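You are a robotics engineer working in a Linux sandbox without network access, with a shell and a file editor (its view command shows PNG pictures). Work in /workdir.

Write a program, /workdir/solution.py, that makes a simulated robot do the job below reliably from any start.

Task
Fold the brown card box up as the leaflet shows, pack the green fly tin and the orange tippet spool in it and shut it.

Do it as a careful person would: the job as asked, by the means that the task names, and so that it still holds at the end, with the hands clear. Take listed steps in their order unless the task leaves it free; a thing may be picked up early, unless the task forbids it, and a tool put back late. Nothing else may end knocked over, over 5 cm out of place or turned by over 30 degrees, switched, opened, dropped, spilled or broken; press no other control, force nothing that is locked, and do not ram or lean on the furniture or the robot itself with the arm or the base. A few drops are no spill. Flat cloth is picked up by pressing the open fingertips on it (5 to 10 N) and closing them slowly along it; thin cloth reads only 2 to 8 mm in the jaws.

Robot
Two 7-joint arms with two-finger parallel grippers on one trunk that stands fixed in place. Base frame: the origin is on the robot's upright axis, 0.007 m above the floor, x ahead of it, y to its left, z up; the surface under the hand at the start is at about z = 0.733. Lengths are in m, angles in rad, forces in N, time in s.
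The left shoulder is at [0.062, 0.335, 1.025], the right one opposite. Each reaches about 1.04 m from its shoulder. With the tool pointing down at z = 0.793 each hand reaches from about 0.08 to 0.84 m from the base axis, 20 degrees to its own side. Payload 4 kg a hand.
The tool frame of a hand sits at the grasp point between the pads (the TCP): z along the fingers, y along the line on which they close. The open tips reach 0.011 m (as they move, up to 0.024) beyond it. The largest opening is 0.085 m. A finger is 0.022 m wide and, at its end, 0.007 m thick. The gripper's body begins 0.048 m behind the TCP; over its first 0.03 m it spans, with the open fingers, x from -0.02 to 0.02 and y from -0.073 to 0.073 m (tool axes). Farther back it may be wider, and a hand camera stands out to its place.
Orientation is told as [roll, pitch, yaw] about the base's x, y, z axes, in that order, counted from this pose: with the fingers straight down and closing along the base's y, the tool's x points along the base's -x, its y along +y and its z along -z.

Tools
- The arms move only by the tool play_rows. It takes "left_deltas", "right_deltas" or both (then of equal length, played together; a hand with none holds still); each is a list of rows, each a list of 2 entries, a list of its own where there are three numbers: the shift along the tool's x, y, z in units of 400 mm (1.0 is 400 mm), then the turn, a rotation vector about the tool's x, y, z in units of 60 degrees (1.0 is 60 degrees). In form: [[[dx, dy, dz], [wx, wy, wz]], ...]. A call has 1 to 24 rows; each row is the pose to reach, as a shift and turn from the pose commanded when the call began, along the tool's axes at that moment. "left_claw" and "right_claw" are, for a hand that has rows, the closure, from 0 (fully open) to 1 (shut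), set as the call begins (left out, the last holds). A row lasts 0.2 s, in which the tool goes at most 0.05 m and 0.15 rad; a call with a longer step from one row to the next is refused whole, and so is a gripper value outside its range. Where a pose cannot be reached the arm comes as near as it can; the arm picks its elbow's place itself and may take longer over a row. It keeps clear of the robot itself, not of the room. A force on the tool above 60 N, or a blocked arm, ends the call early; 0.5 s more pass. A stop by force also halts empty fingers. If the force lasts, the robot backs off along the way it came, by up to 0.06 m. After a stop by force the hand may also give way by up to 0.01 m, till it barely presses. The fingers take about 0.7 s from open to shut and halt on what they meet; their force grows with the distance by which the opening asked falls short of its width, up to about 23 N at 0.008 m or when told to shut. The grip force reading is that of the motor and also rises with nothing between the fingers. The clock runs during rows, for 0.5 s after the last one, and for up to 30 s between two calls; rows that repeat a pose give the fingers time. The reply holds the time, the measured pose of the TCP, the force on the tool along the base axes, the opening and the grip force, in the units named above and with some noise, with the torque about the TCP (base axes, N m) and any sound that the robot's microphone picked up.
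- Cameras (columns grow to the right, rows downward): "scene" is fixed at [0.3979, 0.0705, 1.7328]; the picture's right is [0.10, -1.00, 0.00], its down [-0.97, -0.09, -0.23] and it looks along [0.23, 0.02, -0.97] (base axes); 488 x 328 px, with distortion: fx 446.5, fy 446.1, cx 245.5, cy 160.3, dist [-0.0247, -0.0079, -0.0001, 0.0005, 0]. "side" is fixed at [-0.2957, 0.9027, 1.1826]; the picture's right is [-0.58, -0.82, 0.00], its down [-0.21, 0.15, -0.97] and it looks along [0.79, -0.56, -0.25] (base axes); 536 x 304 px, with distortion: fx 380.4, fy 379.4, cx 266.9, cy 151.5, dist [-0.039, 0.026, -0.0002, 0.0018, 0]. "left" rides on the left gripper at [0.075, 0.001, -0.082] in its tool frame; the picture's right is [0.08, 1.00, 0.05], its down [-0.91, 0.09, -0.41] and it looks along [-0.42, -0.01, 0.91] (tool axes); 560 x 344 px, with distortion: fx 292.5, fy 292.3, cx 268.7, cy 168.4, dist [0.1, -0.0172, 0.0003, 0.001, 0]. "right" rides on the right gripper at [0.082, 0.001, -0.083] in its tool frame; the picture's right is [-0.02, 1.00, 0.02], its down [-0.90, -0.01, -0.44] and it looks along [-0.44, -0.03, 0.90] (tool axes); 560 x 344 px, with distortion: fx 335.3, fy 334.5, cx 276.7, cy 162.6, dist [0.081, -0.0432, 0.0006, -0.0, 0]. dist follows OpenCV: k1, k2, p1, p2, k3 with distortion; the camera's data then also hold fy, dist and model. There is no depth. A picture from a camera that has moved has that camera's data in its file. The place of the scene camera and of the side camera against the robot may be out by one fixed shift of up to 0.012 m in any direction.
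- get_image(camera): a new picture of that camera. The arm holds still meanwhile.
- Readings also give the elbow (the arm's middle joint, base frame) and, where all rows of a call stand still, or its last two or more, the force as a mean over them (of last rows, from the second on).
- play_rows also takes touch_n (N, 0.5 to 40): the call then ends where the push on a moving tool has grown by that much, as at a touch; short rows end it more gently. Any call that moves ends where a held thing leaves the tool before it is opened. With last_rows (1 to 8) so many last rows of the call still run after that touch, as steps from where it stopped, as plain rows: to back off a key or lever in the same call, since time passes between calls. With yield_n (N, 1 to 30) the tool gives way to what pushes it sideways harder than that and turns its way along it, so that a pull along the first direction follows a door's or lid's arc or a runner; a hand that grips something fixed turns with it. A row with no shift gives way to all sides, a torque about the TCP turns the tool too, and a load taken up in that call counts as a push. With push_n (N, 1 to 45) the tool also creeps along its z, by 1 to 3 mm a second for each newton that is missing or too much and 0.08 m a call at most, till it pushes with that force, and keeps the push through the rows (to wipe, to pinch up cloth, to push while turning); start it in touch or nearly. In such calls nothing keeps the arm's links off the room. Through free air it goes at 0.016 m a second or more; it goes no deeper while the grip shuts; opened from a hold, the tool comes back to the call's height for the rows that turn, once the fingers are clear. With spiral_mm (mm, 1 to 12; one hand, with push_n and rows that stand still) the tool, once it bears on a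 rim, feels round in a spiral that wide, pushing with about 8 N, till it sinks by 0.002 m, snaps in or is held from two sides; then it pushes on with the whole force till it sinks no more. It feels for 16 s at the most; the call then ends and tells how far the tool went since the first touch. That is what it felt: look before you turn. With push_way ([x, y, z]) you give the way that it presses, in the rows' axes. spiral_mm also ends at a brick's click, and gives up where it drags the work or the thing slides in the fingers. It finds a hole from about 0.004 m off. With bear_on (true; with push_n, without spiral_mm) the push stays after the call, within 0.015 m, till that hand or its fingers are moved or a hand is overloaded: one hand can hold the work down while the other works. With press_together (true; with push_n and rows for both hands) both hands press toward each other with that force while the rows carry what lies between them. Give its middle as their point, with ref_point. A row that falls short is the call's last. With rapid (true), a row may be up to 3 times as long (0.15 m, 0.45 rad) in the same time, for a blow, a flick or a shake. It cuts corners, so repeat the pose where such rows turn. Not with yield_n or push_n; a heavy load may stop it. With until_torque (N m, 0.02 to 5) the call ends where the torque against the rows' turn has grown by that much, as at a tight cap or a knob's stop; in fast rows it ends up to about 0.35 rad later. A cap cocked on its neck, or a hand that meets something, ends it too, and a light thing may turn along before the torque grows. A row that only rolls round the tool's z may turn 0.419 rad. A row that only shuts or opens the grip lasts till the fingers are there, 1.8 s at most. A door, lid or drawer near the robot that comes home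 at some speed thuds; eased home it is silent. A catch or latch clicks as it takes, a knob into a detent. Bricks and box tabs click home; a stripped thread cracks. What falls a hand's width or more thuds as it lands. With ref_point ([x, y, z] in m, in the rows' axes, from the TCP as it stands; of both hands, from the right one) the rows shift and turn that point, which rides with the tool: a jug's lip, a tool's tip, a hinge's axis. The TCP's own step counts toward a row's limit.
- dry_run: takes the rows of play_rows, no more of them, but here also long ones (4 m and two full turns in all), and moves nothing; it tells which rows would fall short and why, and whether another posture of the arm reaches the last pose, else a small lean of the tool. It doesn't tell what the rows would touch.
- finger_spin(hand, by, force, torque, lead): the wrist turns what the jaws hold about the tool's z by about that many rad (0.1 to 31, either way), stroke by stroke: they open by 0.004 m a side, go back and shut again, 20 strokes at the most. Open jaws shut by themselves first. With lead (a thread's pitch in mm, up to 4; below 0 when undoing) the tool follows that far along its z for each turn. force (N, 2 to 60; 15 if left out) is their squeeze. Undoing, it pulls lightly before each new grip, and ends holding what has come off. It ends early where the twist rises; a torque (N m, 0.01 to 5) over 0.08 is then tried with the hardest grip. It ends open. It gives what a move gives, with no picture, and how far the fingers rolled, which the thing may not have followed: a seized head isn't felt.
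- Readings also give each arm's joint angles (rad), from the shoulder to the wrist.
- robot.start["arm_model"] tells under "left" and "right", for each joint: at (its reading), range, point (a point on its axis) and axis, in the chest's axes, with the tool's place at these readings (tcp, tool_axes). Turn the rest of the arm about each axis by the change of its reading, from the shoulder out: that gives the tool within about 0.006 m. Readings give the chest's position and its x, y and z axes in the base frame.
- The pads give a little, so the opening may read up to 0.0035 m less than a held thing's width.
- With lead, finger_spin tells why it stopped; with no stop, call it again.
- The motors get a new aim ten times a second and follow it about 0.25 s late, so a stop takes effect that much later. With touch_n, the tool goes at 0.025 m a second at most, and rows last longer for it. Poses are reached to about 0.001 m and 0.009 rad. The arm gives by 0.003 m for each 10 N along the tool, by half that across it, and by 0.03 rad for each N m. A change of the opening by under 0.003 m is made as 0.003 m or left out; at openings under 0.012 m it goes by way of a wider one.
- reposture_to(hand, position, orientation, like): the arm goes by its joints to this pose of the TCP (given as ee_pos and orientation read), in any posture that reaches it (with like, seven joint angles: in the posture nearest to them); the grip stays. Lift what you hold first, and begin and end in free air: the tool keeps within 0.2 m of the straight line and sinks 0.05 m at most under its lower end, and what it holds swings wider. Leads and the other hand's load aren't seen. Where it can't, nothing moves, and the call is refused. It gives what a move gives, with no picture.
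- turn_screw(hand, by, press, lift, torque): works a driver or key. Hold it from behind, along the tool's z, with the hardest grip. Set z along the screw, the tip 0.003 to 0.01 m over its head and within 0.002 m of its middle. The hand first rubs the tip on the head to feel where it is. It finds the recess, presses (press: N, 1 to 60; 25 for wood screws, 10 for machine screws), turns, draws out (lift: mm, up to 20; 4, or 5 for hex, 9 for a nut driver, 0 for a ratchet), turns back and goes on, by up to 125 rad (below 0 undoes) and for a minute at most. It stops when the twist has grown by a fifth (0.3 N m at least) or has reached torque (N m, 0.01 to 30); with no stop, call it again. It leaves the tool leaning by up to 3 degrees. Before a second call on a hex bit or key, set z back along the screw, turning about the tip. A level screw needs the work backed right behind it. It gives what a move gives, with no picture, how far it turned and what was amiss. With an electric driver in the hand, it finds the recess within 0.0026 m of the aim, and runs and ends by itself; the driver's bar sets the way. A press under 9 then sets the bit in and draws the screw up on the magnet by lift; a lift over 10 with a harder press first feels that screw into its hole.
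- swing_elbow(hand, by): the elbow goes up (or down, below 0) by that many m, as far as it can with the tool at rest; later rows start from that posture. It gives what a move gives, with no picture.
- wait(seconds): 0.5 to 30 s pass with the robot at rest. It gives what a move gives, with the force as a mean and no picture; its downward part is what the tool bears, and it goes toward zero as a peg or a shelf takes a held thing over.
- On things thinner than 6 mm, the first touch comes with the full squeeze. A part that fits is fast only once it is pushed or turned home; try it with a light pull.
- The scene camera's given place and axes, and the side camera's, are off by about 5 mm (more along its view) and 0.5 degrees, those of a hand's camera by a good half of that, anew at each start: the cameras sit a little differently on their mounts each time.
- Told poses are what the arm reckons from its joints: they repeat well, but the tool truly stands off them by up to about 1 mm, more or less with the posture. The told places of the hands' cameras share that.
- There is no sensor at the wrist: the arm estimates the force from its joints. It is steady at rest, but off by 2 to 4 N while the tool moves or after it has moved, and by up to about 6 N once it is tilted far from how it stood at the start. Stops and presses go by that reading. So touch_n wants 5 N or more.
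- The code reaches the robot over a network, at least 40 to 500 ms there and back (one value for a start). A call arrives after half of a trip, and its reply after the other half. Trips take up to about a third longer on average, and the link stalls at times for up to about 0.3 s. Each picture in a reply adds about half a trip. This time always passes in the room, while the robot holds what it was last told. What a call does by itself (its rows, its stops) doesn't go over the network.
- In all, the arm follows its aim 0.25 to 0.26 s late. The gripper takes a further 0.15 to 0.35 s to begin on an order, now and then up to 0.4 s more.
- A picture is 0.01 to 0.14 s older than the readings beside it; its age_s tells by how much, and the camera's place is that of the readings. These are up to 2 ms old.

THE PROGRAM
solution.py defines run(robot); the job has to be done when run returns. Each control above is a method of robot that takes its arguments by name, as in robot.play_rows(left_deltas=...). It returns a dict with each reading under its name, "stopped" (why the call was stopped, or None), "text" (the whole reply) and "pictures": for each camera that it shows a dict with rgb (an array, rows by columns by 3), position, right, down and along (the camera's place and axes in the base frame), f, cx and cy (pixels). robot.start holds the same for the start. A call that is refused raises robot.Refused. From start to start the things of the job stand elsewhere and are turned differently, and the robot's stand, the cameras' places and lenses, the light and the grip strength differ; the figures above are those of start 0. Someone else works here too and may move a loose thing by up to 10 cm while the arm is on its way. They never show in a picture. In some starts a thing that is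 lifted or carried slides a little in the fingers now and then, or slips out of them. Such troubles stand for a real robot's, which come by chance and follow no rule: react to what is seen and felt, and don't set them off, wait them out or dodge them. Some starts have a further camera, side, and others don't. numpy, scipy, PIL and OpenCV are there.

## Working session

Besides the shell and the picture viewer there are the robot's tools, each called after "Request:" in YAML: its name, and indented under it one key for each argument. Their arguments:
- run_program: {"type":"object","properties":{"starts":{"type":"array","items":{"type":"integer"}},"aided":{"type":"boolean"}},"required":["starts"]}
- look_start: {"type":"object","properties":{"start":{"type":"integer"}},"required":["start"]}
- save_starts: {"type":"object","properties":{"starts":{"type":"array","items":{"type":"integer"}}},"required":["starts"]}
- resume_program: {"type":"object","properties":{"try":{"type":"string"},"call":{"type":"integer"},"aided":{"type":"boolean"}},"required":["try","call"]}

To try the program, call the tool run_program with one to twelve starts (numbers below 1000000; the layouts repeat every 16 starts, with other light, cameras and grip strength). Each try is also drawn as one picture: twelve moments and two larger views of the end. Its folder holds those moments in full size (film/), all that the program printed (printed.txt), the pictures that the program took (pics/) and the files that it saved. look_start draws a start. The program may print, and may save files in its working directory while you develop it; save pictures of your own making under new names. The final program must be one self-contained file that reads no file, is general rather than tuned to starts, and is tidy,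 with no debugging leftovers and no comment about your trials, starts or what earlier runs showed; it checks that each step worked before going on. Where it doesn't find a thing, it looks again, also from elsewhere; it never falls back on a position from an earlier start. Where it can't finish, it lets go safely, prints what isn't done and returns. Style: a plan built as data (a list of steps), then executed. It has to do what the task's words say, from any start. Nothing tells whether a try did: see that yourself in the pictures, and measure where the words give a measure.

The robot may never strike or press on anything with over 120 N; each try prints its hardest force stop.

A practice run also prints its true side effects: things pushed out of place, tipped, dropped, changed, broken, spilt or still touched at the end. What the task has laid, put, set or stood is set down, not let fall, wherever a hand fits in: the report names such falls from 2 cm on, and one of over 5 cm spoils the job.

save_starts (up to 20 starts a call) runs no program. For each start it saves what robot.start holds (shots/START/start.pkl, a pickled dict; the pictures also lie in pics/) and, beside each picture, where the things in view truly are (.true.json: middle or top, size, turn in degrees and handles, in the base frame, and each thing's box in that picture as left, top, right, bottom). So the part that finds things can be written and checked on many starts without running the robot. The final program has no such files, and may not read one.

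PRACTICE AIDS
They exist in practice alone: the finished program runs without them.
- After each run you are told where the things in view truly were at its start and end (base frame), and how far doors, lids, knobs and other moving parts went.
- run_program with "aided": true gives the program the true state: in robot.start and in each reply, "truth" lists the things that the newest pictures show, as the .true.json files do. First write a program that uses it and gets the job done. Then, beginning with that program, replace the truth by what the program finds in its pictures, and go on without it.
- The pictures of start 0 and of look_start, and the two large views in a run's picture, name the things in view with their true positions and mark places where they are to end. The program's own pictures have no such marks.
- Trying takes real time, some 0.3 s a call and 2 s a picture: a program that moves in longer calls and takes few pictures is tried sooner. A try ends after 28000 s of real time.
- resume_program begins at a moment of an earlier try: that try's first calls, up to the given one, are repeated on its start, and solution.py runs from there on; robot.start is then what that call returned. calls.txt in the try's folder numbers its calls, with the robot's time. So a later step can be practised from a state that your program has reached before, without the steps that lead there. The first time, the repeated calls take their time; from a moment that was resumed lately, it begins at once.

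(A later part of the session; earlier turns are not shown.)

Request:
run_program:
  starts: [39,40,41,42,43,44,45,46]

```text
start 39: the program ran to its end; ended at 613 s after 361 calls; force stops 0; side effects: none; picture: runs/053_start39/film.png
truly, at the start (base frame, m): brown card box middle [0.586, 0.046, 0.742], turned 174.0 degrees; green fly tin middle [0.646, 0.337, 0.748], turned -15.0 degrees; brown card box inside top [0.586, 0.044, 0.743], turned 174.0 degrees; orange tippet spool middle [0.69, -0.264, 0.748], turned -111.0 degrees; brown card box right lid wing middle [0.46, -0.122, 0.742], turned to 0.0 degrees (shut 90.0, open 0.0); brown card box right front ear middle [0.478, 0.148, 0.742], turned to -0.0 degrees (shut 90.0, open 0.0); brown card box right side middle [0.468, 0.059, 0.742], turned to -0.0 degrees (shut 90.0, open 0.0); brown card box lid flap middle [0.557, -0.213, 0.742], turned to -0.0 degrees (shut 90.0, open 0.0); brown card box right back ear middle [0.458, -0.031, 0.742], turned to 0.0 degrees (shut 90.0, open 0.0); brown card box lid middle [0.566, -0.131, 0.742], turned to -0.0 degrees (shut 90.0, open 0.0); brown card box front wall middle [0.597, 0.137, 0.742], turned to -0.0 degrees (shut 90.0, open 0.0); brown card box wall top middle [0.6, 0.168, 0.742], turned to -0.0 degrees (shut 90.0, open 0.0); brown card box inner wall middle [0.603, 0.198, 0.742], turned to -0.0 degrees (shut 90.0, open 0.0); brown card box back wall middle [0.576, -0.046, 0.742], turned to -0.0 degrees (shut 90.0, open 0.0); brown card box left lid wing middle [0.673, -0.146, 0.742], turned to 0.0 degrees (shut 90.0, open 0.0); brown card box left back ear middle [0.694, -0.057, 0.742], turned to 0.0 degrees (shut 90.0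, open 0.0)
truly, at the end (base frame, m): brown card box middle [0.549, 0.039, 0.742], turned -179.0 degrees; green fly tin middle [0.595, 0.037, 0.751], turned 93.0 degrees; brown card box inside top [0.549, 0.038, 0.743], turned -179.0 degrees; orange tippet spool middle [0.522, 0.036, 0.751], turned -112.0 degrees; brown card box wall top middle [0.548, 0.1, 0.797], turned to 90.0 degrees (shut 90.0, open 0.0); brown card box front wall middle [0.548, 0.104, 0.769], turned to 89.5 degrees (shut 90.0, open 0.0); brown card box lid flap middle [0.548, 0.092, 0.776], turned to 88.3 degrees (shut 90.0, open 0.0); brown card box back wall middle [0.551, -0.026, 0.769], turned to 87.7 degrees (shut 90.0, open 0.0); brown card box inner wall middle [0.548, 0.097, 0.77], turned to 89.3 degrees (shut 90.0, open 0.0); brown card box right front ear middle [0.486, 0.099, 0.769], turned to 89.6 degrees (shut 90.0, open 0.0); brown card box left front ear middle [0.61, 0.101, 0.769], turned to 89.6 degrees (shut 90.0, open 0.0); brown card box right back ear middle [0.488, -0.023, 0.769], turned to 89.5 degrees (shut 90.0, open 0.0); brown card box lid middle [0.549, 0.032, 0.798], turned to 91.4 degrees (shut 90.0, open 0.0); brown card box left back ear middle [0.613, -0.02, 0.769], turned to 89.5 degrees (shut 90.0, open 0.0); brown card box right lid wing middle [0.464, 0.034, 0.778], turned to 95.8 degrees (shut 90.0, open 0.0); brown card box left lid wing middle [0.634, 0.037, 0.778], turned to 96.0 degrees (shut 90.0, open 0.0)
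truly, parts that move: brown card box right lid wing turns from 90 (shut) to 0 (open) degrees: 0 at the start, 0 to 164.6 on the way, 95.8 at the end; brown card box right front ear turns from 90 (shut) to 0 (open) degrees: -0 at the start, -26.5 to 155.2 on the way, 89.6 at the end; brown card box right side turns from 90 (shut) to 0 (open) degrees: -0 at the start, -0 to 145.8 on the way, 89.9 at the end; brown card box lid flap turns from 90 (shut) to 0 (open) degrees: -0 at the start, -0 to 113.3 on the way, 88.3 at the end; brown card box right back ear turns from 90 (shut) to 0 (open) degrees: 0 at the start, -26.5 to 154.7 on the way, 89.5 at the end; brown card box lid turns from 90 (shut) to 0 (open) degrees: -0 at the start, -0.1 to 91.4 on the way, 91.4 at the end; brown card box front wall turns from 90 (shut) to 0 (open) degrees: -0 at the start, -0 to 91.8 on the way, 89.5 at the end; brown card box wall top turns from 90 (shut) to 0 (open) degrees: -0 at the start, -0.1 to 97.3 on the way, 90 at the end
The box is folded, packed and shut.

start 40: the program ran to its end; ended at 729 s after 372 calls; force stops 0; side effects: none; picture: runs/053_start40/film.png
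truly, at the start (base frame, m): brown card box middle [0.553, -0.052, 0.738], turned 157.0 degrees; green fly tin middle [0.703, 0.244, 0.745], turned 77.0 degrees; brown card box inside top [0.552, -0.053, 0.74], turned 157.0 degrees; orange tippet spool middle [0.583, -0.398, 0.745], turned -118.0 degrees; brown card box right front ear middle [0.479, 0.078, 0.738], turned to -0.0 degrees (shut 90.0, open 0.0); brown card box inner wall middle [0.613, 0.089, 0.738], turned to 0.0 degrees (shut 90.0, open 0.0); brown card box wall top middle [0.601, 0.061, 0.738], turned to -0.0 degrees (shut 90.0, open 0.0); brown card box front wall middle [0.589, 0.033, 0.738], turned to -0.0 degrees (shut 90.0, open 0.0); brown card box right side middle [0.443, -0.004, 0.738], turned to -0.0 degrees (shut 90.0, open 0.0); brown card box lid middle [0.482, -0.215, 0.738], turned to -0.0 degrees (shut 90.0, open 0.0); brown card box lid flap middle [0.449, -0.29, 0.738], turned to -0.0 degrees (shut 90.0, open 0.0); brown card box left front ear middle [0.698, -0.016, 0.738], turned to -0.0 degrees (shut 90.0, open 0.0); brown card box left lid wing middle [0.579, -0.26, 0.738], turned to 0.0 degrees (shut 90.0, open 0.0); brown card box back wall middle [0.516, -0.136, 0.738], turned to -0.0 degrees (shut 90.0, open 0.0); brown card box right lid wing middle [0.382, -0.175, 0.738], turned to 0.0 degrees (shut 90.0, open 0.0); brown card box right back ear middle [0.407, -0.087, 0.738], turned to 0.0 degrees (shut 90.0, open 0.0)
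truly, at the end (base frame, m): brown card box middle [0.522, -0.038, 0.738], turned 180.0 degrees; green fly tin middle [0.569, -0.042, 0.748], turned 91.0 degrees; brown card box inside top [0.522, -0.039, 0.74], turned 180.0 degrees; orange tippet spool middle [0.496, -0.039, 0.748], turned -118.0 degrees; brown card box wall top middle [0.522, 0.024, 0.793], turned to 90.3 degrees (shut 90.0, open 0.0); brown card box front wall middle [0.522, 0.027, 0.766], turned to 89.5 degrees (shut 90.0, open 0.0); brown card box lid flap middle [0.522, 0.015, 0.771], turned to 87.9 degrees (shut 90.0, open 0.0); brown card box back wall middle [0.522, -0.103, 0.766], turned to 87.7 degrees (shut 90.0, open 0.0); brown card box inner wall middle [0.522, 0.02, 0.766], turned to 89.0 degrees (shut 90.0, open 0.0); brown card box left front ear middle [0.585, 0.023, 0.766], turned to 89.6 degrees (shut 90.0, open 0.0); brown card box right front ear middle [0.46, 0.024, 0.766], turned to 89.6 degrees (shut 90.0, open 0.0); brown card box left back ear middle [0.584, -0.099, 0.766], turned to 89.5 degrees (shut 90.0, open 0.0); brown card box lid middle [0.522, -0.045, 0.794], turned to 91.8 degrees (shut 90.0, open 0.0); brown card box right back ear middle [0.46, -0.098, 0.766], turned to 89.5 degrees (shut 90.0, open 0.0); brown card box left lid wing middle [0.608, -0.042, 0.774], turned to 93.7 degrees (shut 90.0, open 0.0); brown card box right lid wing middle [0.438, -0.041, 0.774], turned to 97.3 degrees (shut 90.0, open 0.0)
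truly, parts that move: brown card box right front ear turns from 90 (shut) to 0 (open) degrees: -0 at the start, -27.9 to 153.1 on the way, 89.6 at the end; brown card box inner wall turns from 90 (shut) to 0 (open) degrees: 0 at the start, 0 to 108.8 on the way, 89 at the end; brown card box wall top turns from 90 (shut) to 0 (open) degrees: -0 at the start, -1.3 to 97.2 on the way, 90.3 at the end; brown card box front wall turns from 90 (shut) to 0 (open) degrees: -0 at the start, -0 to 91.9 on the way, 89.5 at the end; brown card box right side turns from 90 (shut) to 0 (open) degrees: -0 at the start, -0 to 146.6 on the way, 89.9 at the end; brown card box lid turns from 90 (shut) to 0 (open) degrees: -0 at the start, -0.1 to 91.8 on the way, 91.8 at the end; brown card box lid flap turns from 90 (shut) to 0 (open) degrees: -0 at the start, -0 to 113.8 on the way, 87.9 at the end; brown card box left front ear turns from 90 (shut) to 0 (open) degrees: -0 at the start, -27.9 to 149.7 on the way, 89.6 at the end
The box is folded, packed and shut.

start 41: the program ran to its end; ended at 671 s after 346 calls; force stops 0; side effects: none; picture: runs/053_start41/film.png
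truly, at the start (base frame, m): brown card box middle [0.493, -0.05, 0.745], turned -166.0 degrees; green fly tin middle [0.67, 0.271, 0.751], turned 158.0 degrees; brown card box inside top [0.493, -0.052, 0.747], turned -166.0 degrees; orange tippet spool middle [0.591, -0.373, 0.752], turned -91.0 degrees; brown card box inner wall middle [0.457, 0.098, 0.745], turned to 0.0 degrees (shut 90.0, open 0.0); brown card box right lid wing middle [0.432, -0.252, 0.745], turned to 0.0 degrees (shut 90.0, open 0.0); brown card box wall top middle [0.464, 0.069, 0.745], turned to -0.0 degrees (shut 90.0, open 0.0); brown card box lid middle [0.535, -0.224, 0.745], turned to -0.0 degrees (shut 90.0, open 0.0); brown card box front wall middle [0.471, 0.039, 0.745], turned to -0.0 degrees (shut 90.0, open 0.0); brown card box lid flap middle [0.555, -0.303, 0.745], turned to -0.0 degrees (shut 90.0, open 0.0); brown card box right back ear middle [0.399, -0.166, 0.745], turned to 0.0 degrees (shut 90.0, open 0.0); brown card box back wall middle [0.515, -0.14, 0.745], turned to -0.0 degrees (shut 90.0, open 0.0); brown card box right front ear middle [0.356, 0.009, 0.745], turned to -0.0 degrees (shut 90.0, open 0.0); brown card box left front ear middle [0.587, 0.065, 0.745], turned to -0.0 degrees (shut 90.0, open 0.0); brown card box left lid wing middle [0.64, -0.201, 0.745], turned to 0.0 degrees (shut 90.0, open 0.0); brown card box right side middle [0.377, -0.079, 0.745], turned to -0.0 degrees (shut 90.0, open 0.0)
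truly, at the end (base frame, m): brown card box middle [0.496, -0.022, 0.745], turned -178.0 degrees; green fly tin middle [0.54, -0.025, 0.754], turned -87.0 degrees; brown card box inside top [0.496, -0.024, 0.747], turned -178.0 degrees; orange tippet spool middle [0.469, -0.026, 0.755], turned -92.0 degrees; brown card box wall top middle [0.493, 0.039, 0.8], turned to 93.5 degrees (shut 90.0, open 0.0); brown card box front wall middle [0.493, 0.042, 0.773], turned to 89.5 degrees (shut 90.0, open 0.0); brown card box lid flap middle [0.493, 0.031, 0.779], turned to 88.1 degrees (shut 90.0, open 0.0); brown card box back wall middle [0.498, -0.087, 0.773], turned to 87.7 degrees (shut 90.0, open 0.0); brown card box inner wall middle [0.493, 0.035, 0.773], turned to 85.7 degrees (shut 90.0, open 0.0); brown card box left front ear middle [0.555, 0.041, 0.773], turned to 89.6 degrees (shut 90.0, open 0.0); brown card box right front ear middle [0.431, 0.037, 0.773], turned to 89.6 degrees (shut 90.0, open 0.0); brown card box left back ear middle [0.56, -0.08, 0.773], turned to 89.5 degrees (shut 90.0, open 0.0); brown card box right back ear middle [0.436, -0.085, 0.773], turned to 89.5 degrees (shut 90.0, open 0.0); brown card box lid middle [0.496, -0.029, 0.801], turned to 91.5 degrees (shut 90.0, open 0.0); brown card box left lid wing middle [0.58, -0.023, 0.781], turned to 96.3 degrees (shut 90.0, open 0.0); brown card box right lid wing middle [0.41, -0.029, 0.781], turned to 92.7 degrees (shut 90.0, open 0.0)
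truly, parts that move: brown card box inner wall turns from 90 (shut) to 0 (open) degrees: 0 at the start, 0 to 109.2 on the way, 85.7 at the end; brown card box right lid wing turns from 90 (shut) to 0 (open) degrees: 0 at the start, 0 to 162 on the way, 92.7 at the end; brown card box wall top turns from 90 (shut) to 0 (open) degrees: -0 at the start, -0.1 to 97.4 on the way, 93.5 at the end; brown card box lid turns from 90 (shut) to 0 (open) degrees: -0 at the start, -0.3 to 91.5 on the way, 91.5 at the end; brown card box front wall turns from 90 (shut) to 0 (open) degrees: -0 at the start, -0 to 91.9 on the way, 89.5 at the end; brown card box lid flap turns from 90 (shut) to 0 (open) degrees: -0 at the start, -0 to 117.1 on the way, 88.1 at the end; brown card box right back ear turns from 90 (shut) to 0 (open) degrees: 0 at the start, -24.7 to 150.6 on the way, 89.5 at the end; brown card box back wall turns from 90 (shut) to 0 (open) degrees: -0 at the start, -0.1 to 90.5 on the way, 87.7 at the end
The box is folded, packed and shut.

start 42: the program ran to its end; ended at 682 s after 397 calls; force stops 0; side effects: none; picture: runs/053_start42/film.png
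truly, at the start (base frame, m): brown card box middle [0.519, 0.074, 0.735], turned 176.0 degrees; green fly tin middle [0.593, 0.405, 0.741], turned -45.0 degrees; brown card box inside top [0.519, 0.072, 0.736], turned 176.0 degrees; orange tippet spool middle [0.659, -0.314, 0.741], turned -74.0 degrees; brown card box right lid wing middle [0.399, -0.099, 0.735], turned to 0.0 degrees (shut 90.0, open 0.0); brown card box lid middle [0.506, -0.104, 0.735], turned to -0.0 degrees (shut 90.0, open 0.0); brown card box lid flap middle [0.5, -0.185, 0.735], turned to -0.0 degrees (shut 90.0, open 0.0); brown card box back wall middle [0.512, -0.017, 0.735], turned to -0.0 degrees (shut 90.0, open 0.0); brown card box right back ear middle [0.394, -0.007, 0.735], turned to 0.0 degrees (shut 90.0, open 0.0); brown card box inner wall middle [0.53, 0.227, 0.735], turned to -0.0 degrees (shut 90.0, open 0.0); brown card box wall top middle [0.528, 0.197, 0.735], turned to -0.0 degrees (shut 90.0, open 0.0); brown card box front wall middle [0.525, 0.166, 0.735], turned to -0.0 degrees (shut 90.0, open 0.0); brown card box right front ear middle [0.407, 0.173, 0.735], turned to -0.0 degrees (shut 90.0, open 0.0); brown card box left lid wing middle [0.613, -0.114, 0.735], turned to 0.0 degrees (shut 90.0, open 0.0); brown card box right side middle [0.4, 0.083, 0.735], turned to -0.0 degrees (shut 90.0, open 0.0); brown card box left back ear middle [0.631, -0.024, 0.735], turned to 0.0 degrees (shut 90.0, open 0.0)
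truly, at the end (base frame, m): brown card box middle [0.511, 0.023, 0.735], turned -170.0 degrees; green fly tin middle [0.557, 0.027, 0.744], turned -79.0 degrees; brown card box inside top [0.511, 0.021, 0.736], turned -170.0 degrees; orange tippet spool middle [0.484, 0.017, 0.744], turned -74.0 degrees; brown card box wall top middle [0.501, 0.083, 0.79], turned to 93.9 degrees (shut 90.0, open 0.0); brown card box front wall middle [0.5, 0.086, 0.762], turned to 89.5 degrees (shut 90.0, open 0.0); brown card box lid flap middle [0.502, 0.075, 0.767], turned to 87.8 degrees (shut 90.0, open 0.0); brown card box back wall middle [0.522, -0.042, 0.762], turned to 87.7 degrees (shut 90.0, open 0.0); brown card box inner wall middle [0.501, 0.079, 0.762], turned to 85.3 degrees (shut 90.0, open 0.0); brown card box right front ear middle [0.439, 0.072, 0.762], turned to 89.6 degrees (shut 90.0, open 0.0); brown card box left front ear middle [0.562, 0.093, 0.762], turned to 89.6 degrees (shut 90.0, open 0.0); brown card box left back ear middle [0.582, -0.027, 0.762], turned to 89.5 degrees (shut 90.0, open 0.0); brown card box right back ear middle [0.46, -0.048, 0.762], turned to 89.5 degrees (shut 90.0, open 0.0); brown card box lid middle [0.512, 0.016, 0.79], turned to 92.0 degrees (shut 90.0, open 0.0); brown card box left lid wing middle [0.596, 0.033, 0.77], turned to 94.2 degrees (shut 90.0, open 0.0); brown card box right lid wing middle [0.427, 0.004, 0.77], turned to 93.2 degrees (shut 90.0, open 0.0)
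truly, parts that move: brown card box right lid wing turns from 90 (shut) to 0 (open) degrees: 0 at the start, 0 to 162.4 on the way, 93.2 at the end; brown card box lid turns from 90 (shut) to 0 (open) degrees: -0 at the start, -0.2 to 92 on the way, 92 at the end; brown card box lid flap turns from 90 (shut) to 0 (open) degrees: -0 at the start, -0 to 114 on the way, 87.8 at the end; brown card box back wall turns from 90 (shut) to 0 (open) degrees: -0 at the start, -0.1 to 90.5 on the way, 87.7 at the end; brown card box right back ear turns from 90 (shut) to 0 (open) degrees: 0 at the start, -27.9 to 152.1 on the way, 89.5 at the end; brown card box inner wall turns from 90 (shut) to 0 (open) degrees: -0 at the start, -0.1 to 108.9 on the way, 85.3 at the end; brown card box wall top turns from 90 (shut) to 0 (open) degrees: -0 at the start, -0.1 to 97.3 on the way, 93.9 at the end; brown card box front wall turns from 90 (shut) to 0 (open) degrees: -0 at the start, -0 to 91.9 on the way, 89.5 at the end
tin packed: stopped in row 12 (left hand): the held thing left the tool; the commanded pose is now the measured one
The box is folded, packed and shut.

start 43: the program ran to its end; ended at 611 s after 349 calls; force stops 0; side effects: none; picture: runs/053_start43/film.png
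truly, at the start (base frame, m): brown card box middle [0.584, 0.055, 0.741], turned 164.0 degrees; green fly tin middle [0.674, 0.374, 0.748], turned 170.0 degrees; brown card box inside top [0.584, 0.054, 0.743], turned 164.0 degrees; orange tippet spool middle [0.676, -0.225, 0.748], turned -125.0 degrees; brown card box lid middle [0.535, -0.116, 0.741], turned to -0.0 degrees (shut 90.0, open 0.0); brown card box lid flap middle [0.513, -0.195, 0.741], turned to -0.0 degrees (shut 90.0, open 0.0); brown card box back wall middle [0.559, -0.033, 0.741], turned to -0.0 degrees (shut 90.0, open 0.0); brown card box right lid wing middle [0.432, -0.09, 0.741], turned to 0.0 degrees (shut 90.0, open 0.0); brown card box left lid wing middle [0.638, -0.148, 0.741], turned to 0.0 degrees (shut 90.0, open 0.0); brown card box right back ear middle [0.445, 0.001, 0.741], turned to 0.0 degrees (shut 90.0, open 0.0); brown card box left back ear middle [0.674, -0.064, 0.741], turned to 0.0 degrees (shut 90.0, open 0.0); brown card box right side middle [0.47, 0.088, 0.741], turned to -0.0 degrees (shut 90.0, open 0.0); brown card box left side middle [0.699, 0.022, 0.741], turned to -0.0 degrees (shut 90.0, open 0.0); brown card box front wall middle [0.61, 0.143, 0.741], turned to -0.0 degrees (shut 90.0, open 0.0); brown card box right front ear middle [0.495, 0.175, 0.741], turned to -0.0 degrees (shut 90.0, open 0.0); brown card box left front ear middle [0.724, 0.109, 0.741], turned to -0.0 degrees (shut 90.0, open 0.0)
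truly, at the end (base frame, m): brown card box middle [0.551, 0.074, 0.741], turned 178.0 degrees; green fly tin middle [0.596, 0.068, 0.751], turned -90.0 degrees; brown card box inside top [0.551, 0.072, 0.743], turned 178.0 degrees; orange tippet spool middle [0.522, 0.07, 0.751], turned -125.0 degrees; brown card box wall top middle [0.553, 0.135, 0.796], turned to 94.0 degrees (shut 90.0, open 0.0); brown card box lid flap middle [0.552, 0.127, 0.775], turned to 88.3 degrees (shut 90.0, open 0.0); brown card box front wall middle [0.553, 0.138, 0.769], turned to 89.5 degrees (shut 90.0, open 0.0); brown card box back wall middle [0.549, 0.009, 0.769], turned to 87.7 degrees (shut 90.0, open 0.0); brown card box inner wall middle [0.552, 0.131, 0.769], turned to 85.2 degrees (shut 90.0, open 0.0); brown card box left front ear middle [0.615, 0.133, 0.769], turned to 89.6 degrees (shut 90.0, open 0.0); brown card box right front ear middle [0.49, 0.137, 0.769], turned to 89.6 degrees (shut 90.0, open 0.0); brown card box lid middle [0.551, 0.067, 0.797], turned to 91.4 degrees (shut 90.0, open 0.0); brown card box left back ear middle [0.611, 0.011, 0.769], turned to 89.5 degrees (shut 90.0, open 0.0); brown card box right back ear middle [0.487, 0.015, 0.769], turned to 89.5 degrees (shut 90.0, open 0.0); brown card box left lid wing middle [0.636, 0.067, 0.777], turned to 94.7 degrees (shut 90.0, open 0.0); brown card box right lid wing middle [0.465, 0.073, 0.777], turned to 93.2 degrees (shut 90.0, open 0.0)
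truly, parts that move: brown card box lid turns from 90 (shut) to 0 (open) degrees: -0 at the start, -0.1 to 91.4 on the way, 91.4 at the end; brown card box lid flap turns from 90 (shut) to 0 (open) degrees: -0 at the start, -0 to 114.4 on the way, 88.3 at the end; brown card box back wall turns from 90 (shut) to 0 (open) degrees: -0 at the start, -0.1 to 90.5 on the way, 87.7 at the end; brown card box right lid wing turns from 90 (shut) to 0 (open) degrees: 0 at the start, 0 to 159.9 on the way, 93.2 at the end; brown card box left lid wing turns from 90 (shut) to 0 (open) degrees: 0 at the start, 0 to 163.4 on the way, 94.7 at the end; brown card box right back ear turns from 90 (shut) to 0 (open) degrees: 0 at the start, -26.8 to 153.1 on the way, 89.5 at the end; brown card box left back ear turns from 90 (shut) to 0 (open) degrees: 0 at the start, -31.2 to 150.1 on the way, 89.5 at the end; brown card box right side turns from 90 (shut) to 0 (open) degrees: -0 at the start, -0 to 145.9 on the way, 89.9 at the end
The box is folded, packed and shut.

start 44: the program ran to its end; ended at 641 s after 342 calls; force stops 0; side effects: none; picture: runs/053_start44/film.png
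truly, at the start (base frame, m): brown card box middle [0.487, 0.263, 0.744], turned 163.0 degrees; green fly tin middle [0.521, 0.589, 0.751], turned 91.0 degrees; brown card box inside top [0.487, 0.262, 0.745], turned 163.0 degrees; orange tippet spool middle [0.611, -0.15, 0.751], turned -93.0 degrees; brown card box lid flap middle [0.412, 0.014, 0.744], turned to -0.0 degrees (shut 90.0, open 0.0); brown card box lid middle [0.436, 0.093, 0.744], turned to -0.0 degrees (shut 90.0, open 0.0); brown card box right lid wing middle [0.332, 0.12, 0.744], turned to 0.0 degrees (shut 90.0, open 0.0); brown card box inner wall middle [0.531, 0.41, 0.744], turned to 0.0 degrees (shut 90.0, open 0.0); brown card box wall top middle [0.522, 0.381, 0.744], turned to -0.0 degrees (shut 90.0, open 0.0); brown card box left lid wing middle [0.538, 0.059, 0.744], turned to 0.0 degrees (shut 90.0, open 0.0); brown card box front wall middle [0.513, 0.351, 0.744], turned to -0.0 degrees (shut 90.0, open 0.0); brown card box back wall middle [0.461, 0.175, 0.744], turned to -0.0 degrees (shut 90.0, open 0.0); brown card box right front ear middle [0.399, 0.384, 0.744], turned to -0.0 degrees (shut 90.0, open 0.0); brown card box right back ear middle [0.347, 0.211, 0.744], turned to 0.0 degrees (shut 90.0, open 0.0); brown card box left back ear middle [0.575, 0.143, 0.744], turned to 0.0 degrees (shut 90.0, open 0.0); brown card box left front ear middle [0.627, 0.316, 0.744], turned to -0.0 degrees (shut 90.0, open 0.0)
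truly, at the end (base frame, m): brown card box middle [0.465, 0.201, 0.744], turned 179.0 degrees; green fly tin middle [0.511, 0.195, 0.754], turned 90.0 degrees; brown card box inside top [0.465, 0.2, 0.745], turned 179.0 degrees; orange tippet spool middle [0.437, 0.198, 0.754], turned -94.0 degrees; brown card box wall top middle [0.467, 0.262, 0.799], turned to 94.5 degrees (shut 90.0, open 0.0); brown card box front wall middle [0.467, 0.266, 0.772], turned to 89.5 degrees (shut 90.0, open 0.0); brown card box lid flap middle [0.467, 0.254, 0.777], turned to 88.1 degrees (shut 90.0, open 0.0); brown card box back wall middle [0.464, 0.136, 0.772], turned to 87.7 degrees (shut 90.0, open 0.0); brown card box inner wall middle [0.467, 0.258, 0.771], turned to 84.7 degrees (shut 90.0, open 0.0); brown card box right front ear middle [0.405, 0.264, 0.772], turned to 89.6 degrees (shut 90.0, open 0.0); brown card box left front ear middle [0.529, 0.261, 0.771], turned to 89.6 degrees (shut 90.0, open 0.0); brown card box left back ear middle [0.526, 0.139, 0.771], turned to 89.5 degrees (shut 90.0, open 0.0); brown card box lid middle [0.465, 0.194, 0.8], turned to 91.5 degrees (shut 90.0, open 0.0); brown card box right back ear middle [0.402, 0.142, 0.772], turned to 89.5 degrees (shut 90.0, open 0.0); brown card box left lid wing middle [0.55, 0.195, 0.78], turned to 95.0 degrees (shut 90.0, open 0.0); brown card box right lid wing middle [0.379, 0.199, 0.78], turned to 92.5 degrees (shut 90.0, open 0.0)
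truly, parts that move: brown card box lid flap turns from 90 (shut) to 0 (open) degrees: -0 at the start, -0 to 115.6 on the way, 88.1 at the end; brown card box lid turns from 90 (shut) to 0 (open) degrees: -0 at the start, -0.1 to 91.5 on the way, 91.5 at the end; brown card box right lid wing turns from 90 (shut) to 0 (open) degrees: 0 at the start, 0 to 163 on the way, 92.5 at the end; brown card box inner wall turns from 90 (shut) to 0 (open) degrees: 0 at the start, -2.8 to 108.9 on the way, 84.7 at the end; brown card box wall top turns from 90 (shut) to 0 (open) degrees: -0 at the start, -0.1 to 97.1 on the way, 94.5 at the end; brown card box left lid wing turns from 90 (shut) to 0 (open) degrees: 0 at the start, 0 to 163.1 on the way, 95 at the end; brown card box front wall turns from 90 (shut) to 0 (open) degrees: -0 at the start, -0 to 91.6 on the way, 89.5 at the end; brown card box back wall turns from 90 (shut) to 0 (open) degrees: -0 at the start, -0.1 to 90.5 on the way, 87.7 at the end
The box is folded, packed and shut.

start 45: the program ran to its end; ended at 590 s after 343 calls; force stops 0; side effects: none; picture: runs/053_start45/film.png
truly, at the start (base frame, m): brown card box middle [0.564, 0.126, 0.751], turned 158.0 degrees; green fly tin middle [0.681, 0.352, 0.757], turned 47.0 degrees; brown card box inside top [0.564, 0.125, 0.752], turned 158.0 degrees; orange tippet spool middle [0.593, -0.298, 0.757], turned -87.0 degrees; brown card box lid flap middle [0.467, -0.115, 0.751], turned to 0.0 degrees (shut 90.0, open 0.0); brown card box left lid wing middle [0.596, -0.082, 0.751], turned to 0.0 degrees (shut 90.0, open 0.0); brown card box lid middle [0.498, -0.039, 0.751], turned to -0.0 degrees (shut 90.0,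 open 0.0); brown card box back wall middle [0.53, 0.041, 0.751], turned to -0.0 degrees (shut 90.0, open 0.0); brown card box left back ear middle [0.641, -0.002, 0.751], turned to 0.0 degrees (shut 90.0, open 0.0); brown card box right front ear middle [0.488, 0.254, 0.751], turned to -0.0 degrees (shut 90.0, open 0.0); brown card box right lid wing middle [0.397, -0.002, 0.751], turned to 0.0 degrees (shut 90.0, open 0.0); brown card box right side middle [0.454, 0.171, 0.751], turned to -0.0 degrees (shut 90.0, open 0.0); brown card box front wall middle [0.599, 0.211, 0.751], turned to -0.0 degrees (shut 90.0, open 0.0); brown card box wall top middle [0.61, 0.24, 0.751], turned to -0.0 degrees (shut 90.0, open 0.0); brown card box inner wall middle [0.622, 0.268, 0.751], turned to 0.0 degrees (shut 90.0, open 0.0); brown card box right back ear middle [0.42, 0.087, 0.751], turned to 0.0 degrees (shut 90.0, open 0.0)
truly, at the end (base frame, m): brown card box middle [0.546, 0.113, 0.751], turned 172.0 degrees; green fly tin middle [0.59, 0.103, 0.76], turned 83.0 degrees; brown card box inside top [0.546, 0.111, 0.752], turned 172.0 degrees; orange tippet spool middle [0.519, 0.114, 0.76], turned -88.0 degrees; brown card box wall top middle [0.555, 0.173, 0.806], turned to 94.0 degrees (shut 90.0, open 0.0); brown card box front wall middle [0.555, 0.176, 0.778], turned to 89.5 degrees (shut 90.0, open 0.0); brown card box lid flap middle [0.553, 0.165, 0.784], turned to 88.2 degrees (shut 90.0, open 0.0); brown card box back wall middle [0.538, 0.048, 0.778], turned to 87.7 degrees (shut 90.0, open 0.0); brown card box inner wall middle [0.554, 0.169, 0.778], turned to 85.2 degrees (shut 90.0, open 0.0); brown card box right front ear middle [0.493, 0.181,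 0.778], turned to 89.6 degrees (shut 90.0, open 0.0); brown card box left front ear middle [0.616, 0.165, 0.778], turned to 89.6 degrees (shut 90.0, open 0.0); brown card box lid middle [0.545, 0.106, 0.807], turned to 91.5 degrees (shut 90.0, open 0.0); brown card box right back ear middle [0.477, 0.061, 0.778], turned to 89.5 degrees (shut 90.0, open 0.0); brown card box left back ear middle [0.6, 0.044, 0.778], turned to 89.5 degrees (shut 90.0, open 0.0); brown card box left lid wing middle [0.63, 0.097, 0.787], turned to 95.9 degrees (shut 90.0, open 0.0); brown card box right lid wing middle [0.46, 0.12, 0.787], turned to 91.4 degrees (shut 90.0, open 0.0)
truly, parts that move: brown card box lid flap turns from 90 (shut) to 0 (open) degrees: 0 at the start, 0 to 116.1 on the way, 88.2 at the end; brown card box left lid wing turns from 90 (shut) to 0 (open) degrees: 0 at the start, 0 to 163.6 on the way, 95.9 at the end; brown card box lid turns from 90 (shut) to 0 (open) degrees: -0 at the start, -0.2 to 91.5 on the way, 91.5 at the end; brown card box back wall turns from 90 (shut) to 0 (open) degrees: -0 at the start, -0.1 to 90.5 on the way, 87.7 at the end; brown card box left back ear turns from 90 (shut) to 0 (open) degrees: 0 at the start, -27.9 to 151.7 on the way, 89.5 at the end; brown card box right front ear turns from 90 (shut) to 0 (open) degrees: -0 at the start, -27.3 to 155.1 on the way, 89.6 at the end; brown card box right lid wing turns from 90 (shut) to 0 (open) degrees: 0 at the start, 0 to 160.4 on the way, 91.4 at the end; brown card box right side turns from 90 (shut) to 0 (open) degrees: -0 at the start, -0 to 146.1 on the way, 89.9 at the end
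The box is folded, packed and shut.

start 46: the program ran to its end; ended at 631 s after 345 calls; force stops 0; side effects: none; picture: runs/053_start46/film.png
truly, at the start (base frame, m): brown card box middle [0.576, 0.211, 0.739], turned -164.0 degrees; green fly tin middle [0.634, 0.478, 0.746], turned 69.0 degrees; brown card box inside top [0.576, 0.21, 0.741], turned -164.0 degrees; orange tippet spool middle [0.693, -0.18, 0.746], turned -50.0 degrees; brown card box right lid wing middle [0.523, 0.007, 0.739], turned to 0.0 degrees (shut 90.0, open 0.0); brown card box right back ear middle [0.486, 0.092, 0.739], turned to 0.0 degrees (shut 90.0, open 0.0); brown card box inner wall middle [0.533, 0.358, 0.739], turned to 0.0 degrees (shut 90.0, open 0.0); brown card box wall top middle [0.541, 0.329, 0.739], turned to -0.0 degrees (shut 90.0, open 0.0); brown card box front wall middle [0.55, 0.3, 0.739], turned to -0.0 degrees (shut 90.0, open 0.0); brown card box right side middle [0.461, 0.178, 0.739], turned to -0.0 degrees (shut 90.0, open 0.0); brown card box right front ear middle [0.436, 0.265, 0.739], turned to -0.0 degrees (shut 90.0, open 0.0); brown card box lid middle [0.625, 0.04, 0.739], turned to -0.0 degrees (shut 90.0, open 0.0); brown card box back wall middle [0.601, 0.123, 0.739], turned to -0.0 degrees (shut 90.0, open 0.0); brown card box left front ear middle [0.665, 0.331, 0.739], turned to -0.0 degrees (shut 90.0, open 0.0); brown card box lid flap middle [0.648, -0.039, 0.739], turned to -0.0 degrees (shut 90.0, open 0.0); brown card box left side middle [0.69, 0.245, 0.739], turned to -0.0 degrees (shut 90.0, open 0.0)
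truly, at the end (base frame, m): brown card box middle [0.528, 0.102, 0.739], turned -178.0 degrees; green fly tin middle [0.577, 0.1, 0.749], turned 93.0 degrees; brown card box inside top [0.528, 0.1, 0.741], turned -178.0 degrees; orange tippet spool middle [0.502, 0.096, 0.749], turned -50.0 degrees; brown card box wall top middle [0.526, 0.163, 0.794], turned to 94.0 degrees (shut 90.0, open 0.0); brown card box front wall middle [0.526, 0.166, 0.767], turned to 89.5 degrees (shut 90.0, open 0.0); brown card box lid flap middle [0.526, 0.155, 0.773], turned to 88.2 degrees (shut 90.0, open 0.0); brown card box back wall middle [0.531, 0.037, 0.767], turned to 87.7 degrees (shut 90.0, open 0.0); brown card box inner wall middle [0.526, 0.159, 0.767], turned to 85.3 degrees (shut 90.0, open 0.0); brown card box left front ear middle [0.588, 0.165, 0.767], turned to 89.6 degrees (shut 90.0, open 0.0); brown card box right front ear middle [0.464, 0.16, 0.767], turned to 89.6 degrees (shut 90.0, open 0.0); brown card box right back ear middle [0.469, 0.039, 0.767], turned to 89.5 degrees (shut 90.0, open 0.0); brown card box lid middle [0.529, 0.095, 0.795], turned to 91.5 degrees (shut 90.0, open 0.0); brown card box left back ear middle [0.593, 0.043, 0.767], turned to 89.5 degrees (shut 90.0, open 0.0); brown card box left lid wing middle [0.613, 0.101, 0.775], turned to 96.3 degrees (shut 90.0, open 0.0); brown card box right lid wing middle [0.442, 0.095, 0.775], turned to 91.4 degrees (shut 90.0, open 0.0)
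truly, parts that move: brown card box right lid wing turns from 90 (shut) to 0 (open) degrees: 0 at the start, 0 to 159.7 on the way, 91.4 at the end; brown card box right back ear turns from 90 (shut) to 0 (open) degrees: 0 at the start, -41.8 to 154.1 on the way, 89.5 at the end; brown card box inner wall turns from 90 (shut) to 0 (open) degrees: 0 at the start, 0 to 108.9 on the way, 85.3 at the end; brown card box wall top turns from 90 (shut) to 0 (open) degrees: -0 at the start, -0.5 to 97.2 on the way, 94 at the end; brown card box front wall turns from 90 (shut) to 0 (open) degrees: -0 at the start, -0 to 91.9 on the way, 89.5 at the end; brown card box right side turns from 90 (shut) to 0 (open) degrees: -0 at the start, -0 to 150.2 on the way, 90 at the end; brown card box right front ear turns from 90 (shut) to 0 (open) degrees: -0 at the start, -41.8 to 152.2 on the way, 89.6 at the end; brown card box lid turns from 90 (shut) to 0 (open) degrees: -0 at the start, -0.1 to 91.5 on the way, 91.5 at the end
The box is folded, packed and shut.
```

Request:
run_program:
  starts: [47,5008,71217,130002,264003,390404,512005,640006,777777,880009,901234,999999]

```text
start 47: the program ran to its end; ended at 721 s after 367 calls; force stops 0; side effects: none; picture: runs/054_start47/film.png
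truly, at the start (base frame, m): brown card box middle [0.599, -0.155, 0.746], turned 128.0 degrees; green fly tin middle [0.783, 0.121, 0.752], turned -67.0 degrees; brown card box inside top [0.598, -0.156, 0.747], turned 128.0 degrees; orange tippet spool middle [0.7, -0.493, 0.753], turned -88.0 degrees; brown card box left lid wing middle [0.524, -0.352, 0.746], turned to 0.0 degrees (shut 90.0, open 0.0); brown card box lid middle [0.46, -0.266, 0.746], turned to -0.0 degrees (shut 90.0, open 0.0); brown card box left back ear middle [0.603, -0.305, 0.746], turned to 0.0 degrees (shut 90.0, open 0.0); brown card box lid flap middle [0.396, -0.317, 0.746], turned to 0.0 degrees (shut 90.0, open 0.0); brown card box back wall middle [0.528, -0.212, 0.746], turned to -0.0 degrees (shut 90.0, open 0.0); brown card box left side middle [0.674, -0.249, 0.746], turned to -0.0 degrees (shut 90.0, open 0.0); brown card box right lid wing middle [0.391, -0.184, 0.746], turned to 0.0 degrees (shut 90.0, open 0.0); brown card box right back ear middle [0.455, -0.118, 0.746], turned to 0.0 degrees (shut 90.0, open 0.0); brown card box left front ear middle [0.744, -0.193, 0.746], turned to -0.0 degrees (shut 90.0, open 0.0); brown card box right side middle [0.525, -0.062, 0.746], turned to 0.0 degrees (shut 90.0, open 0.0); brown card box front wall middle [0.671, -0.098, 0.746], turned to -0.0 degrees (shut 90.0, open 0.0); brown card box wall top middle [0.696, -0.079, 0.746], turned to -0.0 degrees (shut 90.0, open 0.0)
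truly, at the end (base frame, m): brown card box middle [0.594, 0.01, 0.746], turned 178.0 degrees; green fly tin middle [0.639, 0.003, 0.755], turned -91.0 degrees; brown card box inside top [0.594, 0.008, 0.747], turned 178.0 degrees; orange tippet spool middle [0.567, 0.007, 0.756], turned -89.0 degrees; brown card box wall top middle [0.596, 0.071, 0.801], turned to 89.8 degrees (shut 90.0, open 0.0); brown card box lid flap middle [0.595, 0.062, 0.78], turned to 88.3 degrees (shut 90.0, open 0.0); brown card box front wall middle [0.596, 0.074, 0.773], turned to 89.5 degrees (shut 90.0, open 0.0); brown card box back wall middle [0.592, -0.056, 0.773], turned to 87.7 degrees (shut 90.0, open 0.0); brown card box inner wall middle [0.596, 0.067, 0.774], turned to 89.5 degrees (shut 90.0, open 0.0); brown card box left front ear middle [0.658, 0.069, 0.773], turned to 89.6 degrees (shut 90.0, open 0.0); brown card box right front ear middle [0.534, 0.072, 0.773], turned to 89.6 degrees (shut 90.0, open 0.0); brown card box left back ear middle [0.654, -0.053, 0.773], turned to 89.5 degrees (shut 90.0, open 0.0); brown card box lid middle [0.594, 0.002, 0.802], turned to 91.3 degrees (shut 90.0, open 0.0); brown card box right back ear middle [0.53, -0.05, 0.773], turned to 89.5 degrees (shut 90.0, open 0.0); brown card box left lid wing middle [0.678, 0.003, 0.782], turned to 96.9 degrees (shut 90.0, open 0.0); brown card box right lid wing middle [0.508, 0.008, 0.782], turned to 92.6 degrees (shut 90.0, open 0.0)
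truly, parts that move: brown card box left lid wing turns from 90 (shut) to 0 (open) degrees: 0 at the start, 0 to 166.5 on the way, 96.9 at the end; brown card box lid turns from 90 (shut) to 0 (open) degrees: -0 at the start, -0.5 to 91.3 on the way, 91.3 at the end; brown card box left back ear turns from 90 (shut) to 0 (open) degrees: 0 at the start, -27.9 to 150.1 on the way, 89.5 at the end; brown card box lid flap turns from 90 (shut) to 0 (open) degrees: 0 at the start, 0 to 114.2 on the way, 88.3 at the end; brown card box back wall turns from 90 (shut) to 0 (open) degrees: -0 at the start, -0.1 to 90.5 on the way, 87.7 at the end; brown card box left side turns from 90 (shut) to 0 (open) degrees: -0 at the start, -0 to 146.8 on the way, 89.9 at the end; brown card box right lid wing turns from 90 (shut) to 0 (open) degrees: 0 at the start, 0 to 163.4 on the way, 92.6 at the end; brown card box right back ear turns from 90 (shut) to 0 (open) degrees: 0 at the start, -27.9 to 155.2 on the way, 89.5 at the end
The box is folded, packed and shut.

start 5008: the program ran to its end; ended at 645 s after 364 calls; force stops 0; side effects: none; picture: runs/054_start5008/film.png
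truly, at the start (base frame, m): brown card box middle [0.609, 0.14, 0.734], turned -155.0 degrees; green fly tin middle [0.649, 0.463, 0.741], turned 33.0 degrees; brown card box inside top [0.61, 0.138, 0.736], turned -155.0 degrees; orange tippet spool middle [0.712, -0.156, 0.741], turned -63.0 degrees; brown card box inner wall middle [0.543, 0.278, 0.734], turned to -0.0 degrees (shut 90.0, open 0.0); brown card box wall top middle [0.556, 0.251, 0.734], turned to -0.0 degrees (shut 90.0, open 0.0); brown card box front wall middle [0.569, 0.223, 0.734], turned to -0.0 degrees (shut 90.0, open 0.0); brown card box left front ear middle [0.678, 0.272, 0.734], turned to -0.0 degrees (shut 90.0, open 0.0); brown card box right front ear middle [0.463, 0.17, 0.734], turned to -0.0 degrees (shut 90.0, open 0.0); brown card box right lid wing middle [0.59, -0.07, 0.734], turned to 0.0 degrees (shut 90.0, open 0.0); brown card box right back ear middle [0.54, 0.007, 0.734], turned to 0.0 degrees (shut 90.0, open 0.0); brown card box left side middle [0.716, 0.191, 0.734], turned to -0.0 degrees (shut 90.0, open 0.0); brown card box right side middle [0.501, 0.089, 0.734], turned to -0.0 degrees (shut 90.0, open 0.0); brown card box back wall middle [0.648, 0.057, 0.734], turned to -0.0 degrees (shut 90.0, open 0.0); brown card box lid middle [0.685, -0.021, 0.734], turned to -0.0 degrees (shut 90.0, open 0.0); brown card box left back ear middle [0.755, 0.11, 0.734], turned to 0.0 degrees (shut 90.0, open 0.0)
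truly, at the end (base frame, m): brown card box middle [0.596, -0.008, 0.734], turned -176.0 degrees; green fly tin middle [0.643, -0.008, 0.744], turned 96.0 degrees; brown card box inside top [0.596, -0.009, 0.736], turned -176.0 degrees; orange tippet spool middle [0.569, -0.011, 0.744], turned -63.0 degrees; brown card box wall top middle [0.591, 0.053, 0.789], turned to 89.9 degrees (shut 90.0, open 0.0); brown card box front wall middle [0.591, 0.056, 0.762], turned to 89.5 degrees (shut 90.0, open 0.0); brown card box lid flap middle [0.592, 0.045, 0.767], turned to 88.0 degrees (shut 90.0, open 0.0); brown card box back wall middle [0.601, -0.073, 0.762], turned to 87.7 degrees (shut 90.0, open 0.0); brown card box inner wall middle [0.591, 0.049, 0.762], turned to 89.4 degrees (shut 90.0, open 0.0); brown card box left front ear middle [0.653, 0.058, 0.762], turned to 89.6 degrees (shut 90.0, open 0.0); brown card box right front ear middle [0.529, 0.048, 0.762], turned to 89.6 degrees (shut 90.0, open 0.0); brown card box right back ear middle [0.538, -0.073, 0.762], turned to 89.5 degrees (shut 90.0, open 0.0); brown card box left back ear middle [0.662, -0.064, 0.762], turned to 89.5 degrees (shut 90.0, open 0.0); brown card box lid middle [0.596, -0.015, 0.79], turned to 91.7 degrees (shut 90.0, open 0.0); brown card box left lid wing middle [0.681, -0.005, 0.77], turned to 95.2 degrees (shut 90.0, open 0.0); brown card box right lid wing middle [0.51, -0.018, 0.77], turned to 91.9 degrees (shut 90.0, open 0.0)
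truly, parts that move: brown card box inner wall turns from 90 (shut) to 0 (open) degrees: -0 at the start, -0 to 109.2 on the way, 89.4 at the end; brown card box wall top turns from 90 (shut) to 0 (open) degrees: -0 at the start, -0.1 to 97.4 on the way, 89.9 at the end; brown card box front wall turns from 90 (shut) to 0 (open) degrees: -0 at the start, -0 to 91.6 on the way, 89.5 at the end; brown card box left front ear turns from 90 (shut) to 0 (open) degrees: -0 at the start, -27.9 to 150.4 on the way, 89.6 at the end; brown card box right front ear turns from 90 (shut) to 0 (open) degrees: -0 at the start, -29.2 to 151.6 on the way, 89.6 at the end; brown card box right lid wing turns from 90 (shut) to 0 (open) degrees: 0 at the start, 0 to 162.7 on the way, 91.9 at the end; brown card box right back ear turns from 90 (shut) to 0 (open) degrees: 0 at the start, -29.1 to 151.5 on the way, 89.5 at the end; brown card box left side turns from 90 (shut) to 0 (open) degrees: -0 at the start, -0 to 146.8 on the way, 90 at the end
The box is folded, packed and shut.

start 71217: the program ran to its end; ended at 719 s after 372 calls; force stops 0; side effects: none; picture: runs/054_start71217/film.png
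truly, at the start (base frame, m): brown card box middle [0.538, 0.149, 0.746], turned 5.0 degrees; green fly tin middle [0.669, 0.453, 0.753], turned -81.0 degrees; brown card box inside top [0.538, 0.15, 0.747], turned 5.0 degrees; orange tippet spool middle [0.671, -0.252, 0.752], turned -86.0 degrees; brown card box lid flap middle [0.517, 0.408, 0.746], turned to -0.0 degrees (shut 90.0, open 0.0); brown card box lid middle [0.524, 0.326, 0.746], turned to -0.0 degrees (shut 90.0, open 0.0); brown card box right lid wing middle [0.63, 0.338, 0.746], turned to 0.0 degrees (shut 90.0, open 0.0); brown card box left lid wing middle [0.417, 0.321, 0.746], turned to 0.0 degrees (shut 90.0, open 0.0); brown card box back wall middle [0.53, 0.24, 0.746], turned to -0.0 degrees (shut 90.0, open 0.0); brown card box right back ear middle [0.649, 0.248, 0.746], turned to 0.0 degrees (shut 90.0, open 0.0); brown card box inner wall middle [0.55, -0.004, 0.746], turned to 0.0 degrees (shut 90.0, open 0.0); brown card box left front ear middle [0.426, 0.049, 0.746], turned to -0.0 degrees (shut 90.0, open 0.0); brown card box wall top middle [0.548, 0.026, 0.746], turned to -0.0 degrees (shut 90.0, open 0.0); brown card box left back ear middle [0.412, 0.229, 0.746], turned to 0.0 degrees (shut 90.0, open 0.0); brown card box front wall middle [0.545, 0.057, 0.746], turned to -0.0 degrees (shut 90.0, open 0.0); brown card box left side middle [0.419, 0.139, 0.746], turned to -0.0 degrees (shut 90.0, open 0.0)
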